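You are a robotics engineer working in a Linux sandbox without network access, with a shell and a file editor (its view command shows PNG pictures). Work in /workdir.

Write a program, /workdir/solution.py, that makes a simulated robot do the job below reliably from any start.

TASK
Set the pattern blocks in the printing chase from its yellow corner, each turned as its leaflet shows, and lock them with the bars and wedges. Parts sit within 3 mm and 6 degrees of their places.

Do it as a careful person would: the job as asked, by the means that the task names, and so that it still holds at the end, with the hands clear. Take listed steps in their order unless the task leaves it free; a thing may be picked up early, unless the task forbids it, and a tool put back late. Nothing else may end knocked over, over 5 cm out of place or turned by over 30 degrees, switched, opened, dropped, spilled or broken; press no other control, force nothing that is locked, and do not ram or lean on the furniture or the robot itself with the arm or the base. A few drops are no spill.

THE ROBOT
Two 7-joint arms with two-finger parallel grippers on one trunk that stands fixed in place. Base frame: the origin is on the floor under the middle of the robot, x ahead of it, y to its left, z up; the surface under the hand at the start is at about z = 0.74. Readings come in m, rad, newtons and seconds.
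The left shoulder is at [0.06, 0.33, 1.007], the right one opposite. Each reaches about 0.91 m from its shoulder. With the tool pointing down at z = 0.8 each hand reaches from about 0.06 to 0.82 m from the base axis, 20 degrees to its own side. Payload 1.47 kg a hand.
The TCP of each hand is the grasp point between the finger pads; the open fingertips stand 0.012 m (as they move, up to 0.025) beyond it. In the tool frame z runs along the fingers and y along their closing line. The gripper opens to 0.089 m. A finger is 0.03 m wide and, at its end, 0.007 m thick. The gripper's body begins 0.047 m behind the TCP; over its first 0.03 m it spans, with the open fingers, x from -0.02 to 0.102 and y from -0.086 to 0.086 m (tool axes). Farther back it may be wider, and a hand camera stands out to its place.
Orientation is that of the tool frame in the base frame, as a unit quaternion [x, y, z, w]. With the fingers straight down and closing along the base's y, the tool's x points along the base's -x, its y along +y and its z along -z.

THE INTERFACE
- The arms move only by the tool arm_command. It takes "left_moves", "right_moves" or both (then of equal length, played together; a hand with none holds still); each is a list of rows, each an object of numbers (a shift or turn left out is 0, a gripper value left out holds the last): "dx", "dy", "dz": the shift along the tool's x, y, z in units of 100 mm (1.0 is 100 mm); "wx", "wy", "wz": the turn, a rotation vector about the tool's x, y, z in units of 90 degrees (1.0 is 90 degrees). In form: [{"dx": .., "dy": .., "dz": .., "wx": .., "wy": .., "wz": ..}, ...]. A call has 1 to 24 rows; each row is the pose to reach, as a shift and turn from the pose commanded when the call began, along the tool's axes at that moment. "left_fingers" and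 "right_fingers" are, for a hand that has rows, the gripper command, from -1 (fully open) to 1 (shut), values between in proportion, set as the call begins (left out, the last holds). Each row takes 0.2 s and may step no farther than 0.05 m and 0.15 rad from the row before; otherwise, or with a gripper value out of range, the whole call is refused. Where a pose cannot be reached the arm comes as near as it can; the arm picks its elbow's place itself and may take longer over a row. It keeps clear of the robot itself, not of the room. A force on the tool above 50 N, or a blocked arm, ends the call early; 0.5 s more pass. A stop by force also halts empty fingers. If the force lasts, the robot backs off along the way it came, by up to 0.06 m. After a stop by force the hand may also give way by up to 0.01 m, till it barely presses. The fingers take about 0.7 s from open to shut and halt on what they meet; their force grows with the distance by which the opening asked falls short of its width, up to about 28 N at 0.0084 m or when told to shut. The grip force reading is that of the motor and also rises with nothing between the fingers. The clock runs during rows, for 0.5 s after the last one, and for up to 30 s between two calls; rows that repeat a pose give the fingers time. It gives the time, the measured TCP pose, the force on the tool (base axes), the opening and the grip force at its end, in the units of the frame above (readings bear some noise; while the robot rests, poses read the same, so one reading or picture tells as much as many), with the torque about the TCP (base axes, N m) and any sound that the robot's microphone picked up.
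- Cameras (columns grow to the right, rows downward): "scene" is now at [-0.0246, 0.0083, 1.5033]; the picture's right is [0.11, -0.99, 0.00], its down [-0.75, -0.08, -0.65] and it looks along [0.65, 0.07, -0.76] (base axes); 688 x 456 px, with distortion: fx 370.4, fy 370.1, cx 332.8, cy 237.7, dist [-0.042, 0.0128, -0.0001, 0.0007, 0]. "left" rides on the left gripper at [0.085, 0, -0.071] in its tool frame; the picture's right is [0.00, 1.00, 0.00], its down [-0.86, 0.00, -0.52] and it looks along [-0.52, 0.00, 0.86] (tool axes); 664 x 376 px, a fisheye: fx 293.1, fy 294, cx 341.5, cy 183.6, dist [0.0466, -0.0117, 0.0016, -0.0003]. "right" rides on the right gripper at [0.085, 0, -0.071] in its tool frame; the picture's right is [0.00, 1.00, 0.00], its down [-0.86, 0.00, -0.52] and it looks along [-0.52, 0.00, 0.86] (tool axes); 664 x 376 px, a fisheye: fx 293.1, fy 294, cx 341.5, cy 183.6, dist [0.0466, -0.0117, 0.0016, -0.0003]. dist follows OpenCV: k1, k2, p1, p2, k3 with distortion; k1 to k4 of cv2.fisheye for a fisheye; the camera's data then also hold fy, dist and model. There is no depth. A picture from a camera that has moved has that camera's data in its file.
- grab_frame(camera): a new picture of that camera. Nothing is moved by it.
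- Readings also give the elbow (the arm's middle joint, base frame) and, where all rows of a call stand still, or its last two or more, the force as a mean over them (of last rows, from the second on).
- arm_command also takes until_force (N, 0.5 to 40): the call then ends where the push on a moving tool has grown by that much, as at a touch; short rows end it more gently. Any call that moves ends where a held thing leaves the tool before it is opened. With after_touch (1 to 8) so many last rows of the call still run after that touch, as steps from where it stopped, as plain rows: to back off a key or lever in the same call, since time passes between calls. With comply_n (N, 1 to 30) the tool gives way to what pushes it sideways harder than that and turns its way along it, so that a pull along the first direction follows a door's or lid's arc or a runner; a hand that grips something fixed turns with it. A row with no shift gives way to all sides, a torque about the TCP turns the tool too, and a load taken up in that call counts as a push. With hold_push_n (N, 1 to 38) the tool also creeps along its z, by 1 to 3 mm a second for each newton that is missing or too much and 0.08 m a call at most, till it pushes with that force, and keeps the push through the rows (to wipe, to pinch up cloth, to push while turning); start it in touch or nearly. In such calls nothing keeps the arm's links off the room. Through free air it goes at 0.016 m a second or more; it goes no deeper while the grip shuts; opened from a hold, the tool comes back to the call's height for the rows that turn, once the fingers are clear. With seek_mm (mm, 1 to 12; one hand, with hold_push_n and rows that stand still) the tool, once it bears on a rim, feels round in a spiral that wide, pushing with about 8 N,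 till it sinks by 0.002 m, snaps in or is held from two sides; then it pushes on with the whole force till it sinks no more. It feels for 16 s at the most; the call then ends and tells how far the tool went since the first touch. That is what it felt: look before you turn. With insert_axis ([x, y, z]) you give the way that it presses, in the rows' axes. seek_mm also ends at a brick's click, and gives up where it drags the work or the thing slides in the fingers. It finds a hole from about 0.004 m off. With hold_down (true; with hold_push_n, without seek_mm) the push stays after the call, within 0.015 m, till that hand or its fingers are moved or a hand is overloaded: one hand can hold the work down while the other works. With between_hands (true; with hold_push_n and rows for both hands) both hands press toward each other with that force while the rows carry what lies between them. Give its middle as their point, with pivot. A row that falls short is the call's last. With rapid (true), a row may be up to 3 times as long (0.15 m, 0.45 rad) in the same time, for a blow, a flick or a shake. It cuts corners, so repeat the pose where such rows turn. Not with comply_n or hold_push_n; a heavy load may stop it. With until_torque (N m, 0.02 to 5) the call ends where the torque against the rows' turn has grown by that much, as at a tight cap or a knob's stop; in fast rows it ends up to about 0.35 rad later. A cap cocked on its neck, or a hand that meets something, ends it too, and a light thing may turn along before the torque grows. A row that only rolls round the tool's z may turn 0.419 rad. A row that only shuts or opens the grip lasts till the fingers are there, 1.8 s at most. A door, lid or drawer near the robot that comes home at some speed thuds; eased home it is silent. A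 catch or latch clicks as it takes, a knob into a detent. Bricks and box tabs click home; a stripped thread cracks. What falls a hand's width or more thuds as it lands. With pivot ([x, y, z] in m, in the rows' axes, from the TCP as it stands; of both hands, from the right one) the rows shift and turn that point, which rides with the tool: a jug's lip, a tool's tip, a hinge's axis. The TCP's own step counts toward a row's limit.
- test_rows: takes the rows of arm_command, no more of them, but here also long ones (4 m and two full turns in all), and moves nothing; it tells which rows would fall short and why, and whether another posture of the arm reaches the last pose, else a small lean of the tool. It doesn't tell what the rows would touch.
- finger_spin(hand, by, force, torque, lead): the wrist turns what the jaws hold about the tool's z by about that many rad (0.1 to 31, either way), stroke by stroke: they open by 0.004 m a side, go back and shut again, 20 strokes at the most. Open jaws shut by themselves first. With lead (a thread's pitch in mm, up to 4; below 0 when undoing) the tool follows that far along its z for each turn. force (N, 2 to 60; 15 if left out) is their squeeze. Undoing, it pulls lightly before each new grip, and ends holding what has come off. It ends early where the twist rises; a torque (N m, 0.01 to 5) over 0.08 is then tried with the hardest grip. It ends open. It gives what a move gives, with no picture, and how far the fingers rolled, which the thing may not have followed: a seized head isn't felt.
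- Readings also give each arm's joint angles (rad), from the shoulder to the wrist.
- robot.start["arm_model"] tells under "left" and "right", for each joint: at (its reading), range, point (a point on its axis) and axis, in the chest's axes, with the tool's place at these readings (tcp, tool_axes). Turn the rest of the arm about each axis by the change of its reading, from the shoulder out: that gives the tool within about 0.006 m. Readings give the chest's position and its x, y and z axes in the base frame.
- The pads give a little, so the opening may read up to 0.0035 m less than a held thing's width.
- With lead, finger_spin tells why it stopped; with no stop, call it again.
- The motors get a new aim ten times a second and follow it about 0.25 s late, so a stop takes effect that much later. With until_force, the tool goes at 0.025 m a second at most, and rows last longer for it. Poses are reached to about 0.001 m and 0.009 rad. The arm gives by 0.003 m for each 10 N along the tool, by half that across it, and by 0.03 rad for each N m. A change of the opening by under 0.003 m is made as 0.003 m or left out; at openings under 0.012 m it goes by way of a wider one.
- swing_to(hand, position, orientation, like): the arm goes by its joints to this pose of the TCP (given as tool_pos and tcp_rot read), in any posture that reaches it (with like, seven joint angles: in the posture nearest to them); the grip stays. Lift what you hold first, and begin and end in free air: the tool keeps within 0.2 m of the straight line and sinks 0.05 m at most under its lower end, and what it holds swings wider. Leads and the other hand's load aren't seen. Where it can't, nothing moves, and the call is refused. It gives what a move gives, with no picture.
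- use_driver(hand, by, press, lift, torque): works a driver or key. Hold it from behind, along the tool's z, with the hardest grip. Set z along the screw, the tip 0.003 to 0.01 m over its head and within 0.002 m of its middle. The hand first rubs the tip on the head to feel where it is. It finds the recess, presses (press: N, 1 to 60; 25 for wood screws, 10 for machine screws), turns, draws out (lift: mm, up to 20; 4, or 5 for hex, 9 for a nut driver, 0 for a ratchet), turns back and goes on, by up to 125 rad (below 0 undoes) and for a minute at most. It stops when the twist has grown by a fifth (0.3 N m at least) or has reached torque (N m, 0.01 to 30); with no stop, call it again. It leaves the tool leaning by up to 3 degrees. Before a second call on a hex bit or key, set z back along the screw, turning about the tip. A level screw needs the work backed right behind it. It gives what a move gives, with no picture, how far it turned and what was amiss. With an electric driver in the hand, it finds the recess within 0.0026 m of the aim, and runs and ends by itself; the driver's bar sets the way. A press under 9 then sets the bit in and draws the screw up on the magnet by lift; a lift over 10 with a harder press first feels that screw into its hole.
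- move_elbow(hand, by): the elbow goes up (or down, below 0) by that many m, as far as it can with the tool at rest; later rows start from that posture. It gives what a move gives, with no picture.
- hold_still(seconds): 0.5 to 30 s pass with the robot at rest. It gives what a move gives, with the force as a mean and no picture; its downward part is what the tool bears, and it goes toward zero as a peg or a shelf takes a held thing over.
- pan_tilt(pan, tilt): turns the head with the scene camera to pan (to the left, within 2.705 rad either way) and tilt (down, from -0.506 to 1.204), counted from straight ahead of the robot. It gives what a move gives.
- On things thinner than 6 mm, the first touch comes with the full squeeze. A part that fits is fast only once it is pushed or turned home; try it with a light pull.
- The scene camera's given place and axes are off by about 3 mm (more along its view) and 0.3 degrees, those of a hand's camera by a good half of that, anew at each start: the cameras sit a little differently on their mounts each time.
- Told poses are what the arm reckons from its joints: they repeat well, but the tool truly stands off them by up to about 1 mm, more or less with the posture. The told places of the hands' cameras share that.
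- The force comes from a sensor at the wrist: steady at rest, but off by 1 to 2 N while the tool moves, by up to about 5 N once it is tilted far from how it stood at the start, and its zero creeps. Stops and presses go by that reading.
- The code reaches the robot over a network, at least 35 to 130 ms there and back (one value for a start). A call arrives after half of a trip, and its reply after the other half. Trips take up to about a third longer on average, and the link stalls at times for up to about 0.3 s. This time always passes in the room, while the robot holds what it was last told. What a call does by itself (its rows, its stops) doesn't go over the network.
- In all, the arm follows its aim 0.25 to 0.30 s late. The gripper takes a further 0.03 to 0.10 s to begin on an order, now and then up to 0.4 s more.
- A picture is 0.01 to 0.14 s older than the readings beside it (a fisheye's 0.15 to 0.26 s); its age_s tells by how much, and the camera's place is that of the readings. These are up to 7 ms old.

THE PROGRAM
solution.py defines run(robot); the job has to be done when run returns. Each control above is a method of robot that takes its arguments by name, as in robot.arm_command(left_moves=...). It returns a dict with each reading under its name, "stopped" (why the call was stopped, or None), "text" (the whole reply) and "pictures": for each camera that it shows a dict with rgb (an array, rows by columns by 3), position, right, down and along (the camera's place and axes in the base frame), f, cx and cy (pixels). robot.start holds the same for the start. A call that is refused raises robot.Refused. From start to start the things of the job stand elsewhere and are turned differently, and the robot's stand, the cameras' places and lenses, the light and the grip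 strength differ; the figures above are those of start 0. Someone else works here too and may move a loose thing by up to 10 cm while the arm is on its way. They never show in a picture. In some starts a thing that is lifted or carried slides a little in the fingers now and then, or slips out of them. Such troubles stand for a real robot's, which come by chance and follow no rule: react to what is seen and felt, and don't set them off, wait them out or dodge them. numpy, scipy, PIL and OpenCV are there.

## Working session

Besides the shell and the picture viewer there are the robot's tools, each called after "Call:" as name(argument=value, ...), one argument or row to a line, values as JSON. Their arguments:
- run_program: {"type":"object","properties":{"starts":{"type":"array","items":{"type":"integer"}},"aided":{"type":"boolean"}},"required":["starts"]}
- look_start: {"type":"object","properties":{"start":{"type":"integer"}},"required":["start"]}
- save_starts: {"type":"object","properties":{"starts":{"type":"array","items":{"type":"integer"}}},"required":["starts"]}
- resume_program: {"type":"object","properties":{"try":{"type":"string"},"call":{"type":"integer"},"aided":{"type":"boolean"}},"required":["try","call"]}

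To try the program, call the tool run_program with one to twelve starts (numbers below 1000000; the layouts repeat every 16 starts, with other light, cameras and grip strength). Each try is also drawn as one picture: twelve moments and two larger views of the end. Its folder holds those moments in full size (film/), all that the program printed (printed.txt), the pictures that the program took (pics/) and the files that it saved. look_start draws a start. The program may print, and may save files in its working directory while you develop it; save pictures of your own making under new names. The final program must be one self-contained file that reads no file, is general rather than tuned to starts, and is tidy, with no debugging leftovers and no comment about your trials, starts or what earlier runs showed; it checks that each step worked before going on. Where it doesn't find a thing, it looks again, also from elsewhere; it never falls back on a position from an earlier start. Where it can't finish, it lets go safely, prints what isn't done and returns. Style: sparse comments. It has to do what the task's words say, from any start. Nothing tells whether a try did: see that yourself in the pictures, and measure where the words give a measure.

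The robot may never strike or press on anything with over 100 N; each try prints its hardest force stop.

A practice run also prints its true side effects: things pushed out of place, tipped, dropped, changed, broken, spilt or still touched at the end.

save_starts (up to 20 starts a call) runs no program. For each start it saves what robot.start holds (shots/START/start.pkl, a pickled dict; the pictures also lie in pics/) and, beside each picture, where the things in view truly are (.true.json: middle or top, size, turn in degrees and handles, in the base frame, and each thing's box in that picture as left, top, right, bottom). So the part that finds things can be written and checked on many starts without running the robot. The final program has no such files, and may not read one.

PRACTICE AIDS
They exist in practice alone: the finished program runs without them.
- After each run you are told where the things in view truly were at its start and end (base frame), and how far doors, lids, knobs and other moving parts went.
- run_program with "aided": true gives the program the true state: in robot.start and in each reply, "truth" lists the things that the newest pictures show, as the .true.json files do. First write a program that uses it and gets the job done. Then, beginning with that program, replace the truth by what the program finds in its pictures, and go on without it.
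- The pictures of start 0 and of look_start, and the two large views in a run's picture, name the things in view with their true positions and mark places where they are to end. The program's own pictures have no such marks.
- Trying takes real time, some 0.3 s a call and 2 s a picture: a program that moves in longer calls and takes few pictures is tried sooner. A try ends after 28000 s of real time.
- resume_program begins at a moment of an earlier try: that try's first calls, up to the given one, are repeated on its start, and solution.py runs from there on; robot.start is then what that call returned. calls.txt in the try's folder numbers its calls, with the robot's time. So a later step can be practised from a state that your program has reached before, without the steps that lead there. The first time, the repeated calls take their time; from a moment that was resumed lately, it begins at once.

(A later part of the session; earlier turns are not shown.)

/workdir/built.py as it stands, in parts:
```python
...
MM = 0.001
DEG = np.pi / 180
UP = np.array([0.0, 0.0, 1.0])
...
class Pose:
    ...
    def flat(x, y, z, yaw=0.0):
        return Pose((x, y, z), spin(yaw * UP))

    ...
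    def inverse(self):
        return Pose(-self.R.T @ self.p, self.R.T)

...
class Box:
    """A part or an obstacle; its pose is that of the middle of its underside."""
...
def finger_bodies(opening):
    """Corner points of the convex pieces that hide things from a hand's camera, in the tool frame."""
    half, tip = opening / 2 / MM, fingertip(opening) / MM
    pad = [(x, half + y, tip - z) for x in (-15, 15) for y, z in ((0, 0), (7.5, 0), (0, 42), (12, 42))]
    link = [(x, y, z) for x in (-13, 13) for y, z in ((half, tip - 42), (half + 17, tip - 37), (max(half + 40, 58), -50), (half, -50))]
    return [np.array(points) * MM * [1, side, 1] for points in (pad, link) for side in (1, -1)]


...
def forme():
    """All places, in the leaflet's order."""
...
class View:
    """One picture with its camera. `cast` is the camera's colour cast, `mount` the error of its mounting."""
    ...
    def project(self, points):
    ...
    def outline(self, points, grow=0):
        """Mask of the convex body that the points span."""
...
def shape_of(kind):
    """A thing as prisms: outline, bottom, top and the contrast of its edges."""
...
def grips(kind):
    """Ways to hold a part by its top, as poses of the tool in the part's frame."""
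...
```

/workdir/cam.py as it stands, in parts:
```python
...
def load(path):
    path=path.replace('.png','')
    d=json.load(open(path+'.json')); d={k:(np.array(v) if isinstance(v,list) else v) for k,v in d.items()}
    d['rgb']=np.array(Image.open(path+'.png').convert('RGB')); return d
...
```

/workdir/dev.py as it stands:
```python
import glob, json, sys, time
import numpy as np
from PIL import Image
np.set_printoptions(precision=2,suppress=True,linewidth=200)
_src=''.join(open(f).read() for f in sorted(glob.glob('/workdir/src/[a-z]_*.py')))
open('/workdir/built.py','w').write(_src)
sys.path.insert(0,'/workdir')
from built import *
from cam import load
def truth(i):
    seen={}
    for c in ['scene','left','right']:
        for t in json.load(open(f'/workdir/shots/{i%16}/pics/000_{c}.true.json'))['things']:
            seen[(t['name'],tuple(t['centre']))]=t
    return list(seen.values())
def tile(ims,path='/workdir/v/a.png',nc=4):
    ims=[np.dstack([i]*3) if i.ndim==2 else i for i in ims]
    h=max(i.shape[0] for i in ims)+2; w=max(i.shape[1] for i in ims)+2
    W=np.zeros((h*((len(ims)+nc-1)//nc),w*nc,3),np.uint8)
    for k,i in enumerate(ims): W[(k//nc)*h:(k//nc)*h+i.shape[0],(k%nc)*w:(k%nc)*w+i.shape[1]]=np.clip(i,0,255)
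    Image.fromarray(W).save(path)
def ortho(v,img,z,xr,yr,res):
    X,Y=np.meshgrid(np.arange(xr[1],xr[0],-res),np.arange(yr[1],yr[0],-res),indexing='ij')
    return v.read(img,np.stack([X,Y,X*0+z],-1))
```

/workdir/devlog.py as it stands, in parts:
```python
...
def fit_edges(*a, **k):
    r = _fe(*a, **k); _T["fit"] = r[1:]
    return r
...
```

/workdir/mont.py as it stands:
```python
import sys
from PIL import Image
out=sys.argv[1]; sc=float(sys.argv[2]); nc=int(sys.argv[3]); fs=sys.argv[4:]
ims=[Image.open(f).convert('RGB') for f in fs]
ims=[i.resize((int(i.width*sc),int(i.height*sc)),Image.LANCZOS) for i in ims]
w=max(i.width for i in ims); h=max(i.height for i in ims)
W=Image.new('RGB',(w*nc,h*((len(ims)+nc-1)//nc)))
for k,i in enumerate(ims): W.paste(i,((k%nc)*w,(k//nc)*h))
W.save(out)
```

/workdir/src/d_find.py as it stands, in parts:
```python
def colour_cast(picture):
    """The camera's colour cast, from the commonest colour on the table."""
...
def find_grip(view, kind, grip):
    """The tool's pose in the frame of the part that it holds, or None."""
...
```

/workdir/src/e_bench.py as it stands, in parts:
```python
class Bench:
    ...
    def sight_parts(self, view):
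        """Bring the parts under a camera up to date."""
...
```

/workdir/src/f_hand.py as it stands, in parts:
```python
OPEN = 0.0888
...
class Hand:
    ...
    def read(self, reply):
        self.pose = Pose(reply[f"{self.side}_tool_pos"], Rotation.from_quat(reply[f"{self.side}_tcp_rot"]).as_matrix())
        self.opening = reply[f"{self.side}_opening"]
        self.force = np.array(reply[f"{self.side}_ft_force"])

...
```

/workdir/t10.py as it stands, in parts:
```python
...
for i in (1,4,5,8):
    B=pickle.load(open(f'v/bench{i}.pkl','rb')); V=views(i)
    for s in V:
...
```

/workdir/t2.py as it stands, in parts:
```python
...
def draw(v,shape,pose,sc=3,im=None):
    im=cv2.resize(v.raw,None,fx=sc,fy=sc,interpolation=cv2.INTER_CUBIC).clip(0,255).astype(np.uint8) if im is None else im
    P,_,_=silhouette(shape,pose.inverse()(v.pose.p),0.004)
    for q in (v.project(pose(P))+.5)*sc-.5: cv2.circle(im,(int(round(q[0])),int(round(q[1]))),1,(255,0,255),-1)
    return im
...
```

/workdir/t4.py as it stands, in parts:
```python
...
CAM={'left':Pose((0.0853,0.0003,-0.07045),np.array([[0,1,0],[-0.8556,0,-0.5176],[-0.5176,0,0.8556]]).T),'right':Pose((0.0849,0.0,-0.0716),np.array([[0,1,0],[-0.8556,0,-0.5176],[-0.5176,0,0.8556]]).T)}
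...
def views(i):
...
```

View /workdir/runs/007_start1/film.png

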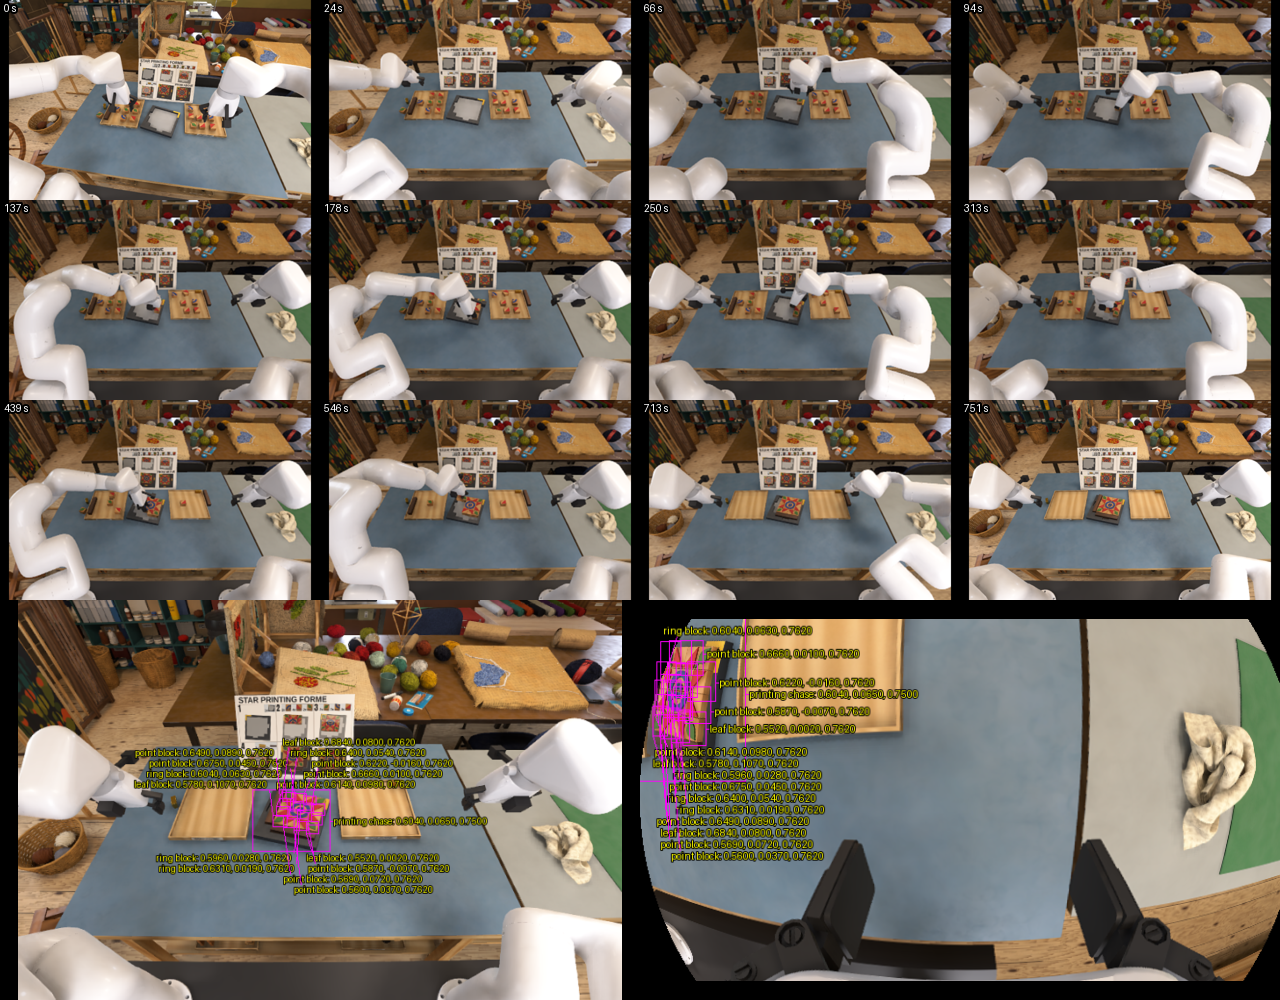

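```bash
cd /workdir && ls runs/007_start1/pics | grep png | tail -8 | tr '\n' ' '; P=runs/007_start1/pics; python3 mont.py v/a.png 1 2 $P/386_right.png $P/393_right.png $P/401_right.png $P/375_left.png; sed -n 1,8p runs/007_start1/printed.txt | cut -c1-250; grep -n "^\[35[89]\|^\[36\|^\[37[01]" runs/007_start1/printed.txt | cut -c1-150
```

```text
404_left.png 406_left.png 414_left.png 422_left.png 429_left.png 433_right.png 441_right.png 449_right.png [7 15]   chase True (604.5,65.2,740.9)y165.7 moved (5.2,6.3,0.9) fit (0.81,1.00)
[9 20]   parts 33211 sure 10 cpu 2.1
[11 24]   parts 33211 sure 7 cpu 2.1
[14 32]   parts 48421 sure 8 cpu 1.7
[16 36]   parts 48422 sure 7 cpu 1.5
[16 36] SURVEY (604.5,65.2,740.9)y165.7 ['(652.8,334.6,740.0)y0.0', '(651.6,-214.3,740.0)y-0.1'] (904.7,59.7,858.7)y0.8 ['(-1.5,-0.2,0.5)', '(-1.2,0.6,0.8)']
[16 36] PLAN leaf block 1,1 right direct score 3.48 of 4 (576.7,-142.4,746.0)y-174.4 head -84 tilt 20 cpu 0.8
[18 43]   parts 48422 sure 6 cpu 1.3
286:[358 662]   chase True (604.0,65.2,739.7)y165.7 moved (0.1,0.1,-0.3) fit (0.68,0.52)
287:[358 662]   parts 48422 sure 14 cpu 1.4
288:[358 662]   forme -0.6,0.6,0? 0.8,-0.3,-0 -0.5,-0.2,0 0.5,0.8,1 -0.0,0.4,-0 -0.4,0.8,0 1.0,0.5,0 2.3,-0.2,1 -0.0,0.5,-0 -0.5,0.3,-0 1.3,-0.1,1 1.4
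289:[358 662] PLAN first bar left direct score 3.48 of 2 (630.2,431.8,746.0)y0.0 head 0 tilt 10 cpu 0.1
290:[360 667]   parts 48422 sure 2 cpu 0.3
291:[360 667]   same (1.4,1.1,0.0) -0.0
292:[362 670]     feel l g4 short 0.0 err (0.7,-0.1,0.4) F (-0.6,0.5,-0.4) op 32.4 
293:[363 672]     fingers 0 -> 24.0 F (-0.5,0.2,-0.3)
294:[367 679]   grip bar shift (-1.7,-0.5,3.0) turn (-0.0,-0.4,-0.0) fit (0.84,0.73) cpu 0.0
295:[367 679]   chase True (603.9,63.8,738.4)y165.6 moved (-0.2,-1.5,-1.3) fit (0.92,0.40)
296:[369 682]     feel l g4 short 0.0 err (0.5,-0.0,0.3) F (-0.2,0.1,-0.6) op 24.0 
297:[370 684]     feel l g2.5 short 3.0 err (1.1,2.7,0.6) F (-0.1,0.8,-0.4) op 24.0 STOP
298:[371 686]     feel l g6 short 0.0 err (-0.5,0.1,-0.0) F (-0.2,1.0,-1.5) op 24.0 Traceback (most recent call last):
  File "/workdir/mont.py", line 4, in <module>
    ims=[Image.open(f).convert('RGB') for f in fs]
         ~~~~~~~~~~^^^
    fp = builtins.open(filename, "rb")
FileNotFoundError: [Errno 2] No such file or directory: 'runs/007_start1/pics/386_right.png'
```

View /workdir/v/a.png

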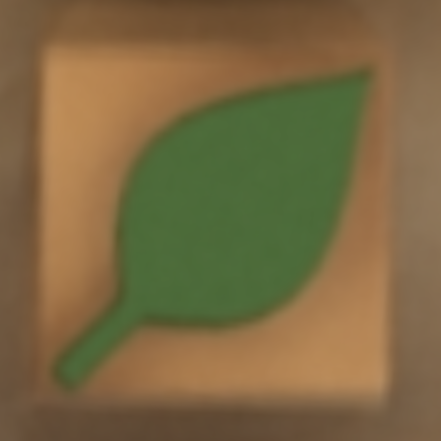

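View /workdir/runs/007_start2/film.png

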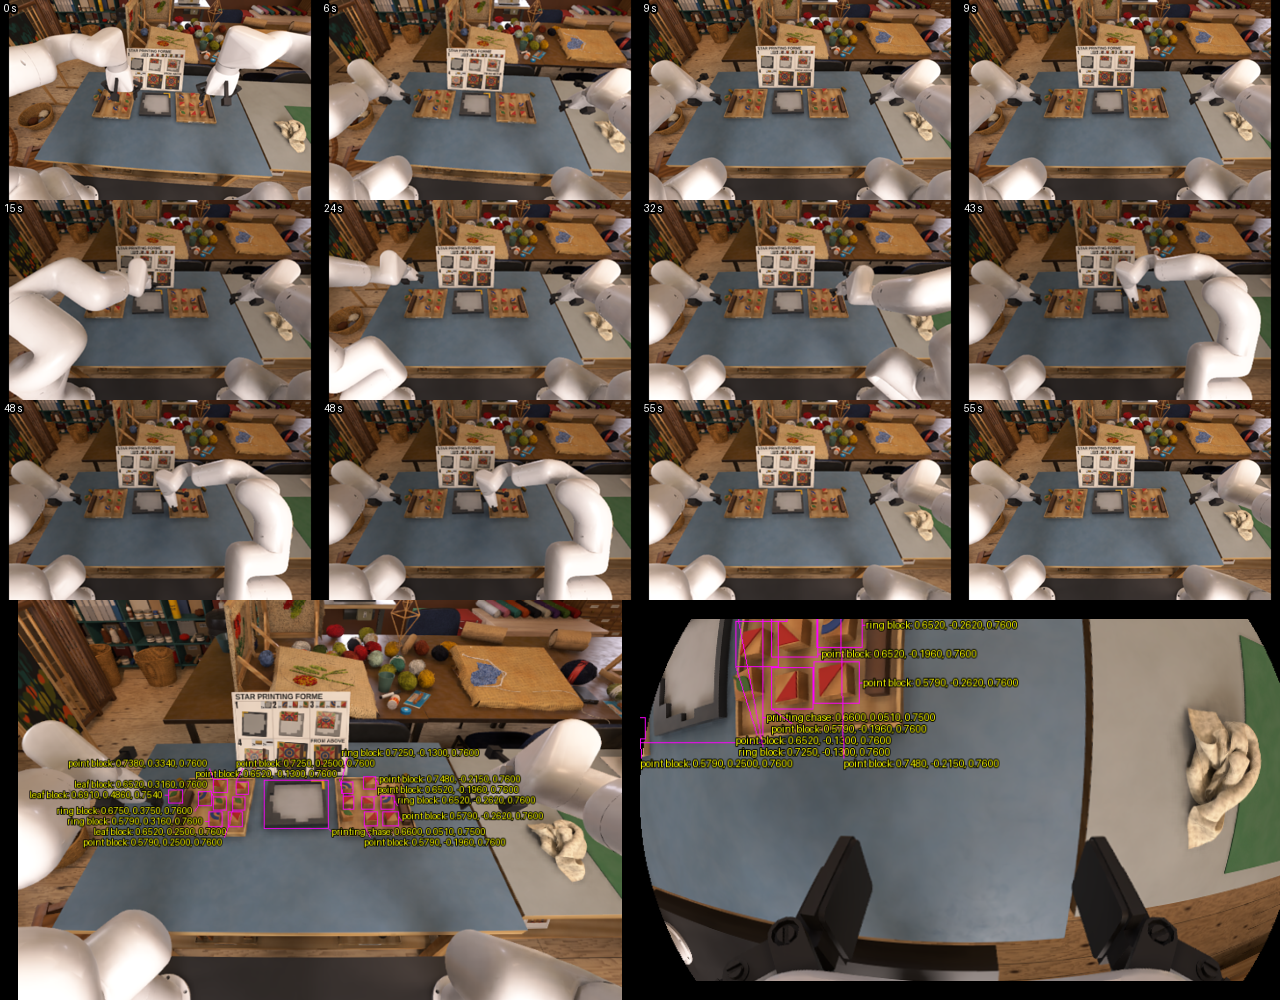

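```bash
cd /workdir && P=runs/007_start1/pics; ls runs/007_start2/film runs/007_start2 | tr '\n' ' '; python3 mont.py v/a.png 1 2 $P/433_right.png $P/441_right.png $P/449_right.png $P/422_left.png
```

```text
runs/007_start2: calls.txt film film.png pics printed.txt solution.py  runs/007_start2/film: 00_0s.png 01_6s.png 02_9s.png 03_9s.png 04_15s.png 05_24s.png 06_32s.png 07_43s.png 08_48s.png 09_48s.png 10_55s.png 11_55s.png 
```

View /workdir/v/a.png

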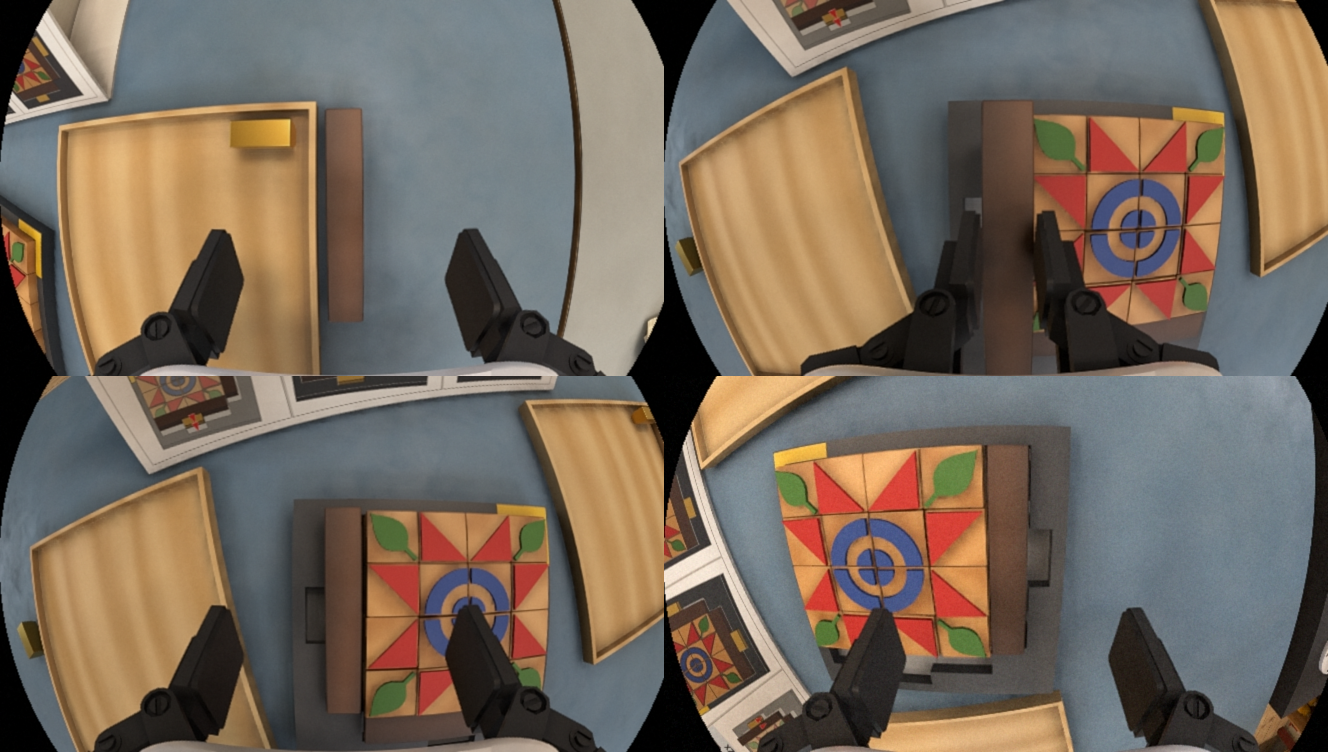

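```bash
cd /workdir && python3 - <<'E'
from PIL import Image
im=Image.open('runs/007_start2/film.png'); print(im.size)
a=im.crop((700,620,860,760)).resize((640,560),Image.BICUBIC)
b=Image.open('runs/007_start2/film/11_55s.png'); print(b.size)
b=b.crop((350,200,470,305)).resize((640,560),Image.BICUBIC)
W=Image.new('RGB',(1280,560)); W.paste(a,(0,0)); W.paste(b,(640,0)); W.save('v/a.png')
E
cat t2.py | head -30; cat cam.py | head -30; head -c 700 runs/007_start1/pics/441_right.json
```

```text
(1280, 1000)
(640, 400)
from dev import *
from scipy.optimize import least_squares
def cast_of(v):
    X,Y=np.meshgrid(np.arange(0.36,0.5,0.01),np.arange(-0.2,0.2,0.01)); P=np.stack([X,Y,X*0+TABLE],-1).reshape(-1,3)
    P=P[v.read(v.seen,P)>0.99]
    return np.array([np.median(v.read(v.red,P)),np.median(v.read(v.blue,P))])-TABLE_CHROMA
def draw(v,shape,pose,sc=3,im=None):
    im=cv2.resize(v.raw,None,fx=sc,fy=sc,interpolation=cv2.INTER_CUBIC).clip(0,255).astype(np.uint8) if im is None else im
    P,_,_=silhouette(shape,pose.inverse()(v.pose.p),0.004)
    for q in (v.project(pose(P))+.5)*sc-.5: cv2.circle(im,(int(round(q[0])),int(round(q[1]))),1,(255,0,255),-1)
    return im
if __name__=='__main__':
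  ims=[]
  for i in range(1,9):
    p=load(f'runs/006_start{i}/pics/004_scene'); c=cast_of(View(p)); v=View(p,c)
    sh=Sheet((0.45,-0.55),(1.1,0.55),0.004)
    table=v.colour('table'); X=sh.read(v,v.light,TABLE); ref=np.median(X[sh.read(v,table,TABLE)>0.5])
    white=ramp(v.light-ref,0.1,0.35)*ramp(np.abs(v.red-v.blue),0.25,0.15)
    T=sh.read(v,table,TABLE); W=sh.read(v,white,TABLE)
    w=0.215
    box=lambda x0,x1,y0,y1:np.array([(x0,y0),(x1,y0),(x1,y1),(x0,y1)])
    t0=time.time()
    f=sh.search([(W,[box(0,0.016,-w,w)],1),(W,[box(-0.016,0,-w,w)],-1),(T,[box(0,0.1,-w,w)],-1),(T,[box(0,.04,w+.01,w+.04),box(0,.04,-w-.04,-w-.01)],0.3)],np.radians(np.arange(-20,21,2)),0.2,0.2,2)
    print(i,c,np.array(f),time.time()-t0)
    _,x,y,yaw=f[0]
    best=[]
    for H in np.arange(0.26,0.38,0.01):
      for lean in np.arange(0.1,0.7,0.1):
        g=Pose.flat(x,y,TABLE,yaw)*Pose(R=spin([0,lean-np.pi/2,0]))
        shape=[(box(0,H,-w,w),0,0,'light')]
import numpy as np, cv2, json
from PIL import Image
def load(path):
    path=path.replace('.png','')
    d=json.load(open(path+'.json')); d={k:(np.array(v) if isinstance(v,list) else v) for k,v in d.items()}
    d['rgb']=np.array(Image.open(path+'.png').convert('RGB')); return d
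def project(c,P):
    P=np.asarray(P,float); d=P-c['position']
    x=d@c['right']; y=d@c['down']; z=d@c['along']
    k=c['dist']
    if c['model']=='fisheye':
        r=np.hypot(x,y); th=np.arctan2(r,z); t2=th*th
        s=th*(1+t2*(k[0]+t2*(k[1]+t2*(k[2]+t2*k[3]))))/np.maximum(r,1e-9)
        u,v=x*s,y*s
    else:
        x=x/z;y=y/z;r2=x*x+y*y; g=1+r2*(k[0]+r2*(k[1]+r2*k[4]))
        u=x*g+2*k[2]*x*y+k[3]*(r2+2*x*x); v=y*g+k[2]*(r2+2*y*y)+2*k[3]*x*y
    return np.stack([c['cx']+c['f']*u,c['cy']+c['fy']*v],-1)
def rays(c,uv):
    uv=np.asarray(uv,float); K=np.array([[c['f'],0,c['cx']],[0,c['fy'],c['cy']],[0,0,1]])
    if c['model']=='fisheye':
        n=cv2.fisheye.undistortPoints(uv.reshape(-1,1,2),K,np.array(c['dist'],float))
    else: n=cv2.undistortPoints(uv.reshape(-1,1,2),K,np.array(c['dist'],float))
    n=n.reshape(uv.shape)
    return n[...,:1]*c['right']+n[...,1:]*c['down']+c['along']
def onz(c,uv,z):
    r=rays(c,uv); return c['position']+r*((z-c['position'][2])/r[...,2:])
def plane(c,o,a,b,ra,rb,res):
    A,B=np.meshgrid(np.arange(ra[0],ra[1],res),np.arange(rb[0],rb[1],res))
    P=np.array(o)+A[...,None]*np.array(a)+B[...,None]*np.array(b)
{"position": [0.6825, 0.111, 0.9502], "right": [-0.2552, -0.9669, -0.004], "down": [-0.9637, 0.2541, 0.0824], "along": [-0.0786, 0.0249, -0.9966], "f": 293.1, "cx": 341.5, "cy": 183.6, "fy": 294.0, "dist": [0.0466, -0.0117, 0.0016, -0.0003], "model": "fisheye", "age_s": 0.198}
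```

View /workdir/v/a.png

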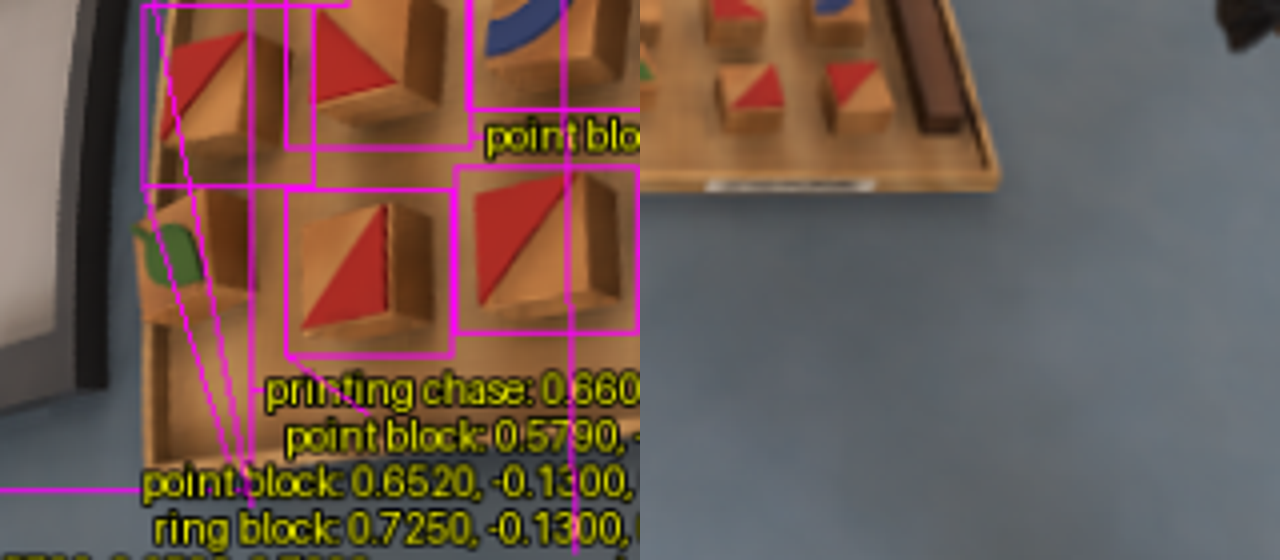

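```bash
cd /workdir && cat > t13.py <<'E'
from dev import *
from t2 import draw
from t4 import CAM
print(CAM)
ims=[]
for f,side,tilt,mount,op in (('414_left','left',10,(-1.5,-.2,.5),.024),('441_right','right',30,(-1.2,.6,.8),.024)):
    p=load(f'runs/007_start1/pics/{f}'); v=View(p,colour_cast(p))
    R=np.array([[0,-.86,-.52],[1,0,0],[0,-.52,.86]]); a=np.arctan2(.52,.86)
    from t4 import views
    v.tool=v.pose*CAM[side].inverse(); v.pose=v.pose*Pose(np.array(mount)*MM)
    for b in finger_bodies(op): v.seen[v.outline(v.tool(b),1)]=0
    g=[g for g in grips('bar') if abs(np.pi-g.pose.lean-tilt*DEG)<.01][0].pose
    e=v.tool*g.inverse(); r=find_grip(v,'bar',g); 
    for pose in (e,v.tool*r.inverse()):
        im=draw(v,shape_of('bar'),pose,2); ims.append(im[:,520:840])
tile(ims)
E
python3 t13.py
```

```text
{'left': <built.Pose object at 0x7f228ac60690>, 'right': <built.Pose object at 0x7f228ac607d0>}
```

View /workdir/v/a.png

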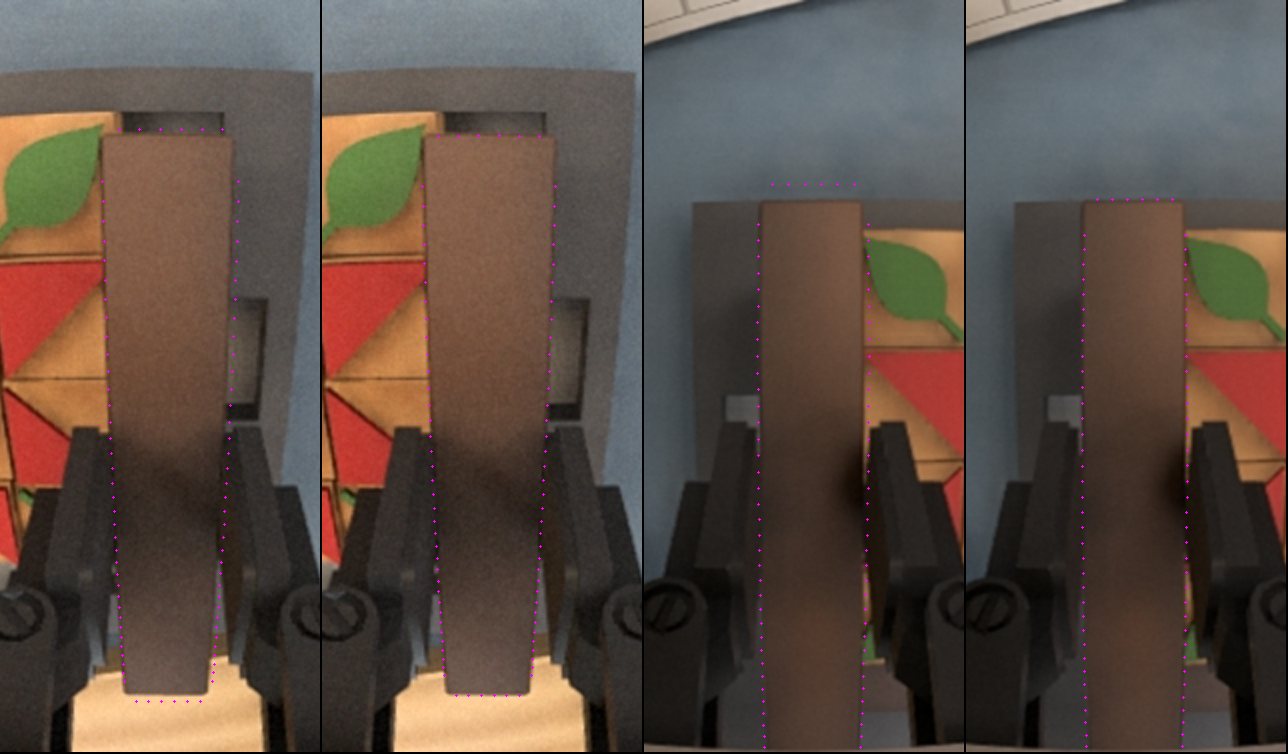

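```bash
cd /workdir && cat > t14.py <<'E'
from dev import *
from t2 import draw
from t4 import CAM
ims=[]
chase=Pose.flat(.604,.065,.74,165.7*DEG); S=forme()
for f,side,mount,guess in (('406_left','left',(-1.5,-.2,.5),Pose.flat(.6316,.4329,.746,0)),('422_left','left',(-1.5,-.2,.5),chase*S[16].pose),('429_left','left',(-1.5,-.2,.5),chase*S[16].pose),('433_right','right',(-1.2,.6,.8),Pose.flat(.703,-.3594,.74,0))):
    p=load(f'runs/007_start1/pics/{f}'); v=View(p,colour_cast(p))
    v.tool=v.pose*CAM[side].inverse(); v.pose=v.pose*Pose(np.array(mount)*MM)
    for b in finger_bodies(OPEN): v.seen[v.outline(v.tool(b),1)]=0
    for dz in (0,8*MM):
        pose,s,vis=fit_edges(v,shape_of('bar'),guess,(4*MM,4*MM,dz,0,0,3*DEG),(6,4,3,2,2),spacing=1.5*MM)
        print(f,(pose.p-guess.p)*1000,round(s,2),round(vis,2),v.pose.p)
        im=draw(v,shape_of('bar'),pose,2); c=int(v.project(pose.p)[0]*2); ims.append(im[:,c-80:c+80])
tile(ims,nc=8)
E
python3 t14.py
```

```text
406_left [-0.07  0.16  0.  ] 0.91 1.0 [0.7  0.43 0.93]
406_left [-0.01  0.15 -1.92] 0.99 1.0 [0.7  0.43 0.93]
422_left [ 0.91 -1.31  0.  ] 0.62 1.0 [ 0.52 -0.    0.94]
422_left [ 0.7  -1.04  9.44] 0.68 1.0 [ 0.52 -0.    0.94]
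429_left [ 1.28 -1.42  0.  ] 0.75 1.0 [ 0.51 -0.02  0.92]
429_left [ 1.22 -1.44  0.25] 0.79 1.0 [ 0.51 -0.02  0.92]
433_right [0.09 0.14 0.  ] 0.88 1.0 [ 0.73 -0.36  0.95]
433_right [ 1.3   0.04 -5.1 ] 0.93 1.0 [ 0.73 -0.36  0.95]
```

View /workdir/v/a.png

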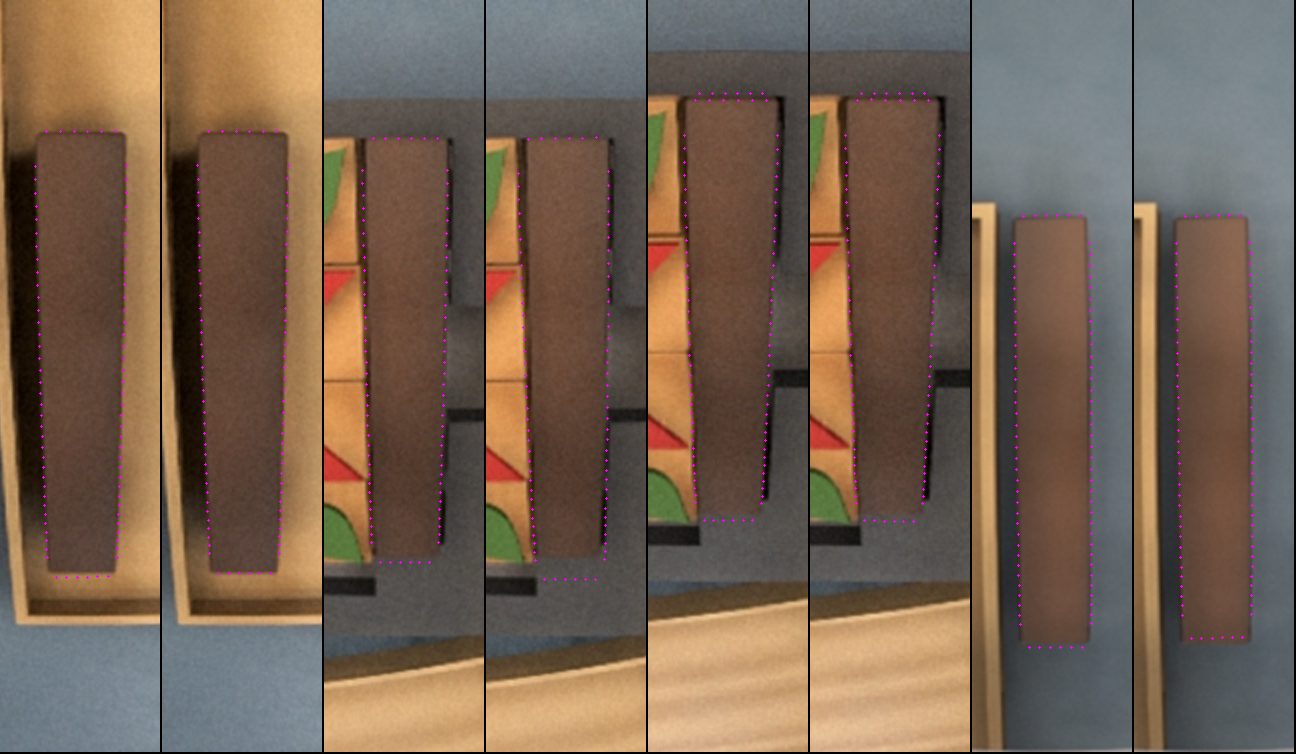

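```bash
cd /workdir && cat > t15.py <<'E'
from dev import *
from t4 import *
import pickle
def edges(v,part):
    L,W,H=part.size; out=[]
    for n,half,other in (((1,0),L/2,W/2),((-1,0),L/2,W/2),((0,1),W/2,L/2),((0,-1),W/2,L/2)):
        n=np.r_[n,0.]; t=np.cross(UP,n)
        facing=(part.pose.inverse()(v.pose.p)-n*half)@n
        d=np.arange(-5,5.01,.1)*MM; s=np.linspace(-.7,.7,15)*other
        P=part.pose(n*(half+d[:,None,None])+t*s[None,:,None]+H*UP)
        if v.read(v.seen,P).min()<.99 or facing>0: out.append(np.nan); continue
        prof=v.read(v.rgb,P).mean(1); g=np.linalg.norm(prof[4:]-prof[:-4],axis=1); k=g.argmax()
        w=np.clip(g-.6*g[k],0,None); out.append((half+(w@d[2:-2])/w.sum())*1000)
    return out
for i in range(1,9):
    B=pickle.load(open(f'v/bench{i}.pkl','rb')); V=views(i)
    for s in V:
        for j in (3,4):
            v=V[s][j]
            for p in B.sight_parts(v):
                if p.kind in('bar','wedge'):
                    e=edges(v,p)
                    if not np.isnan(e[0]+e[1]) or not np.isnan(e[2]+e[3]): print(i,s,j,p.kind,round(p.pose.p[2],3),'L',round(e[0]+e[1],1),'W',round(e[2]+e[3],1))
for f,side,mount,guess in (('406_left','left',(-1.5,-.2,.5),Pose.flat(.6316,.4329,.746,0)),('433_right','right',(-1.2,.6,.8),Pose.flat(.703,-.3594,.74,0))):
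    p=load(f'runs/007_start1/pics/{f}'); v=View(p,colour_cast(p)); v.pose=v.pose*Pose(np.array(mount)*MM)
    e=edges(v,Box('bar',guess)); print(f,e[0]+e[1],e[2]+e[3])
E
python3 t15.py
```

```text
1 right 3 wedge 0.746 L nan W 16.7
2 left 4 bar 0.746 L 143.4 W nan
2 right 4 bar 0.746 L 143.4 W nan
3 right 4 wedge 0.74 L 39.8 W nan
4 left 3 wedge 0.746 L 38.9 W nan
5 left 4 bar 0.746 L 142.3 W nan
5 right 4 bar 0.746 L 145.1 W nan
6 left 3 wedge 0.746 L nan W 15.7
6 left 4 bar 0.74 L 143.0 W nan
7 left 4 bar 0.746 L 143.0 W nan
8 left 4 bar 0.746 L 142.4 W nan
8 right 4 bar 0.746 L 144.4 W nan
406_left 142.20709251506347 23.729087426942797
433_right 142.54047241661365 23.319588290247253
```

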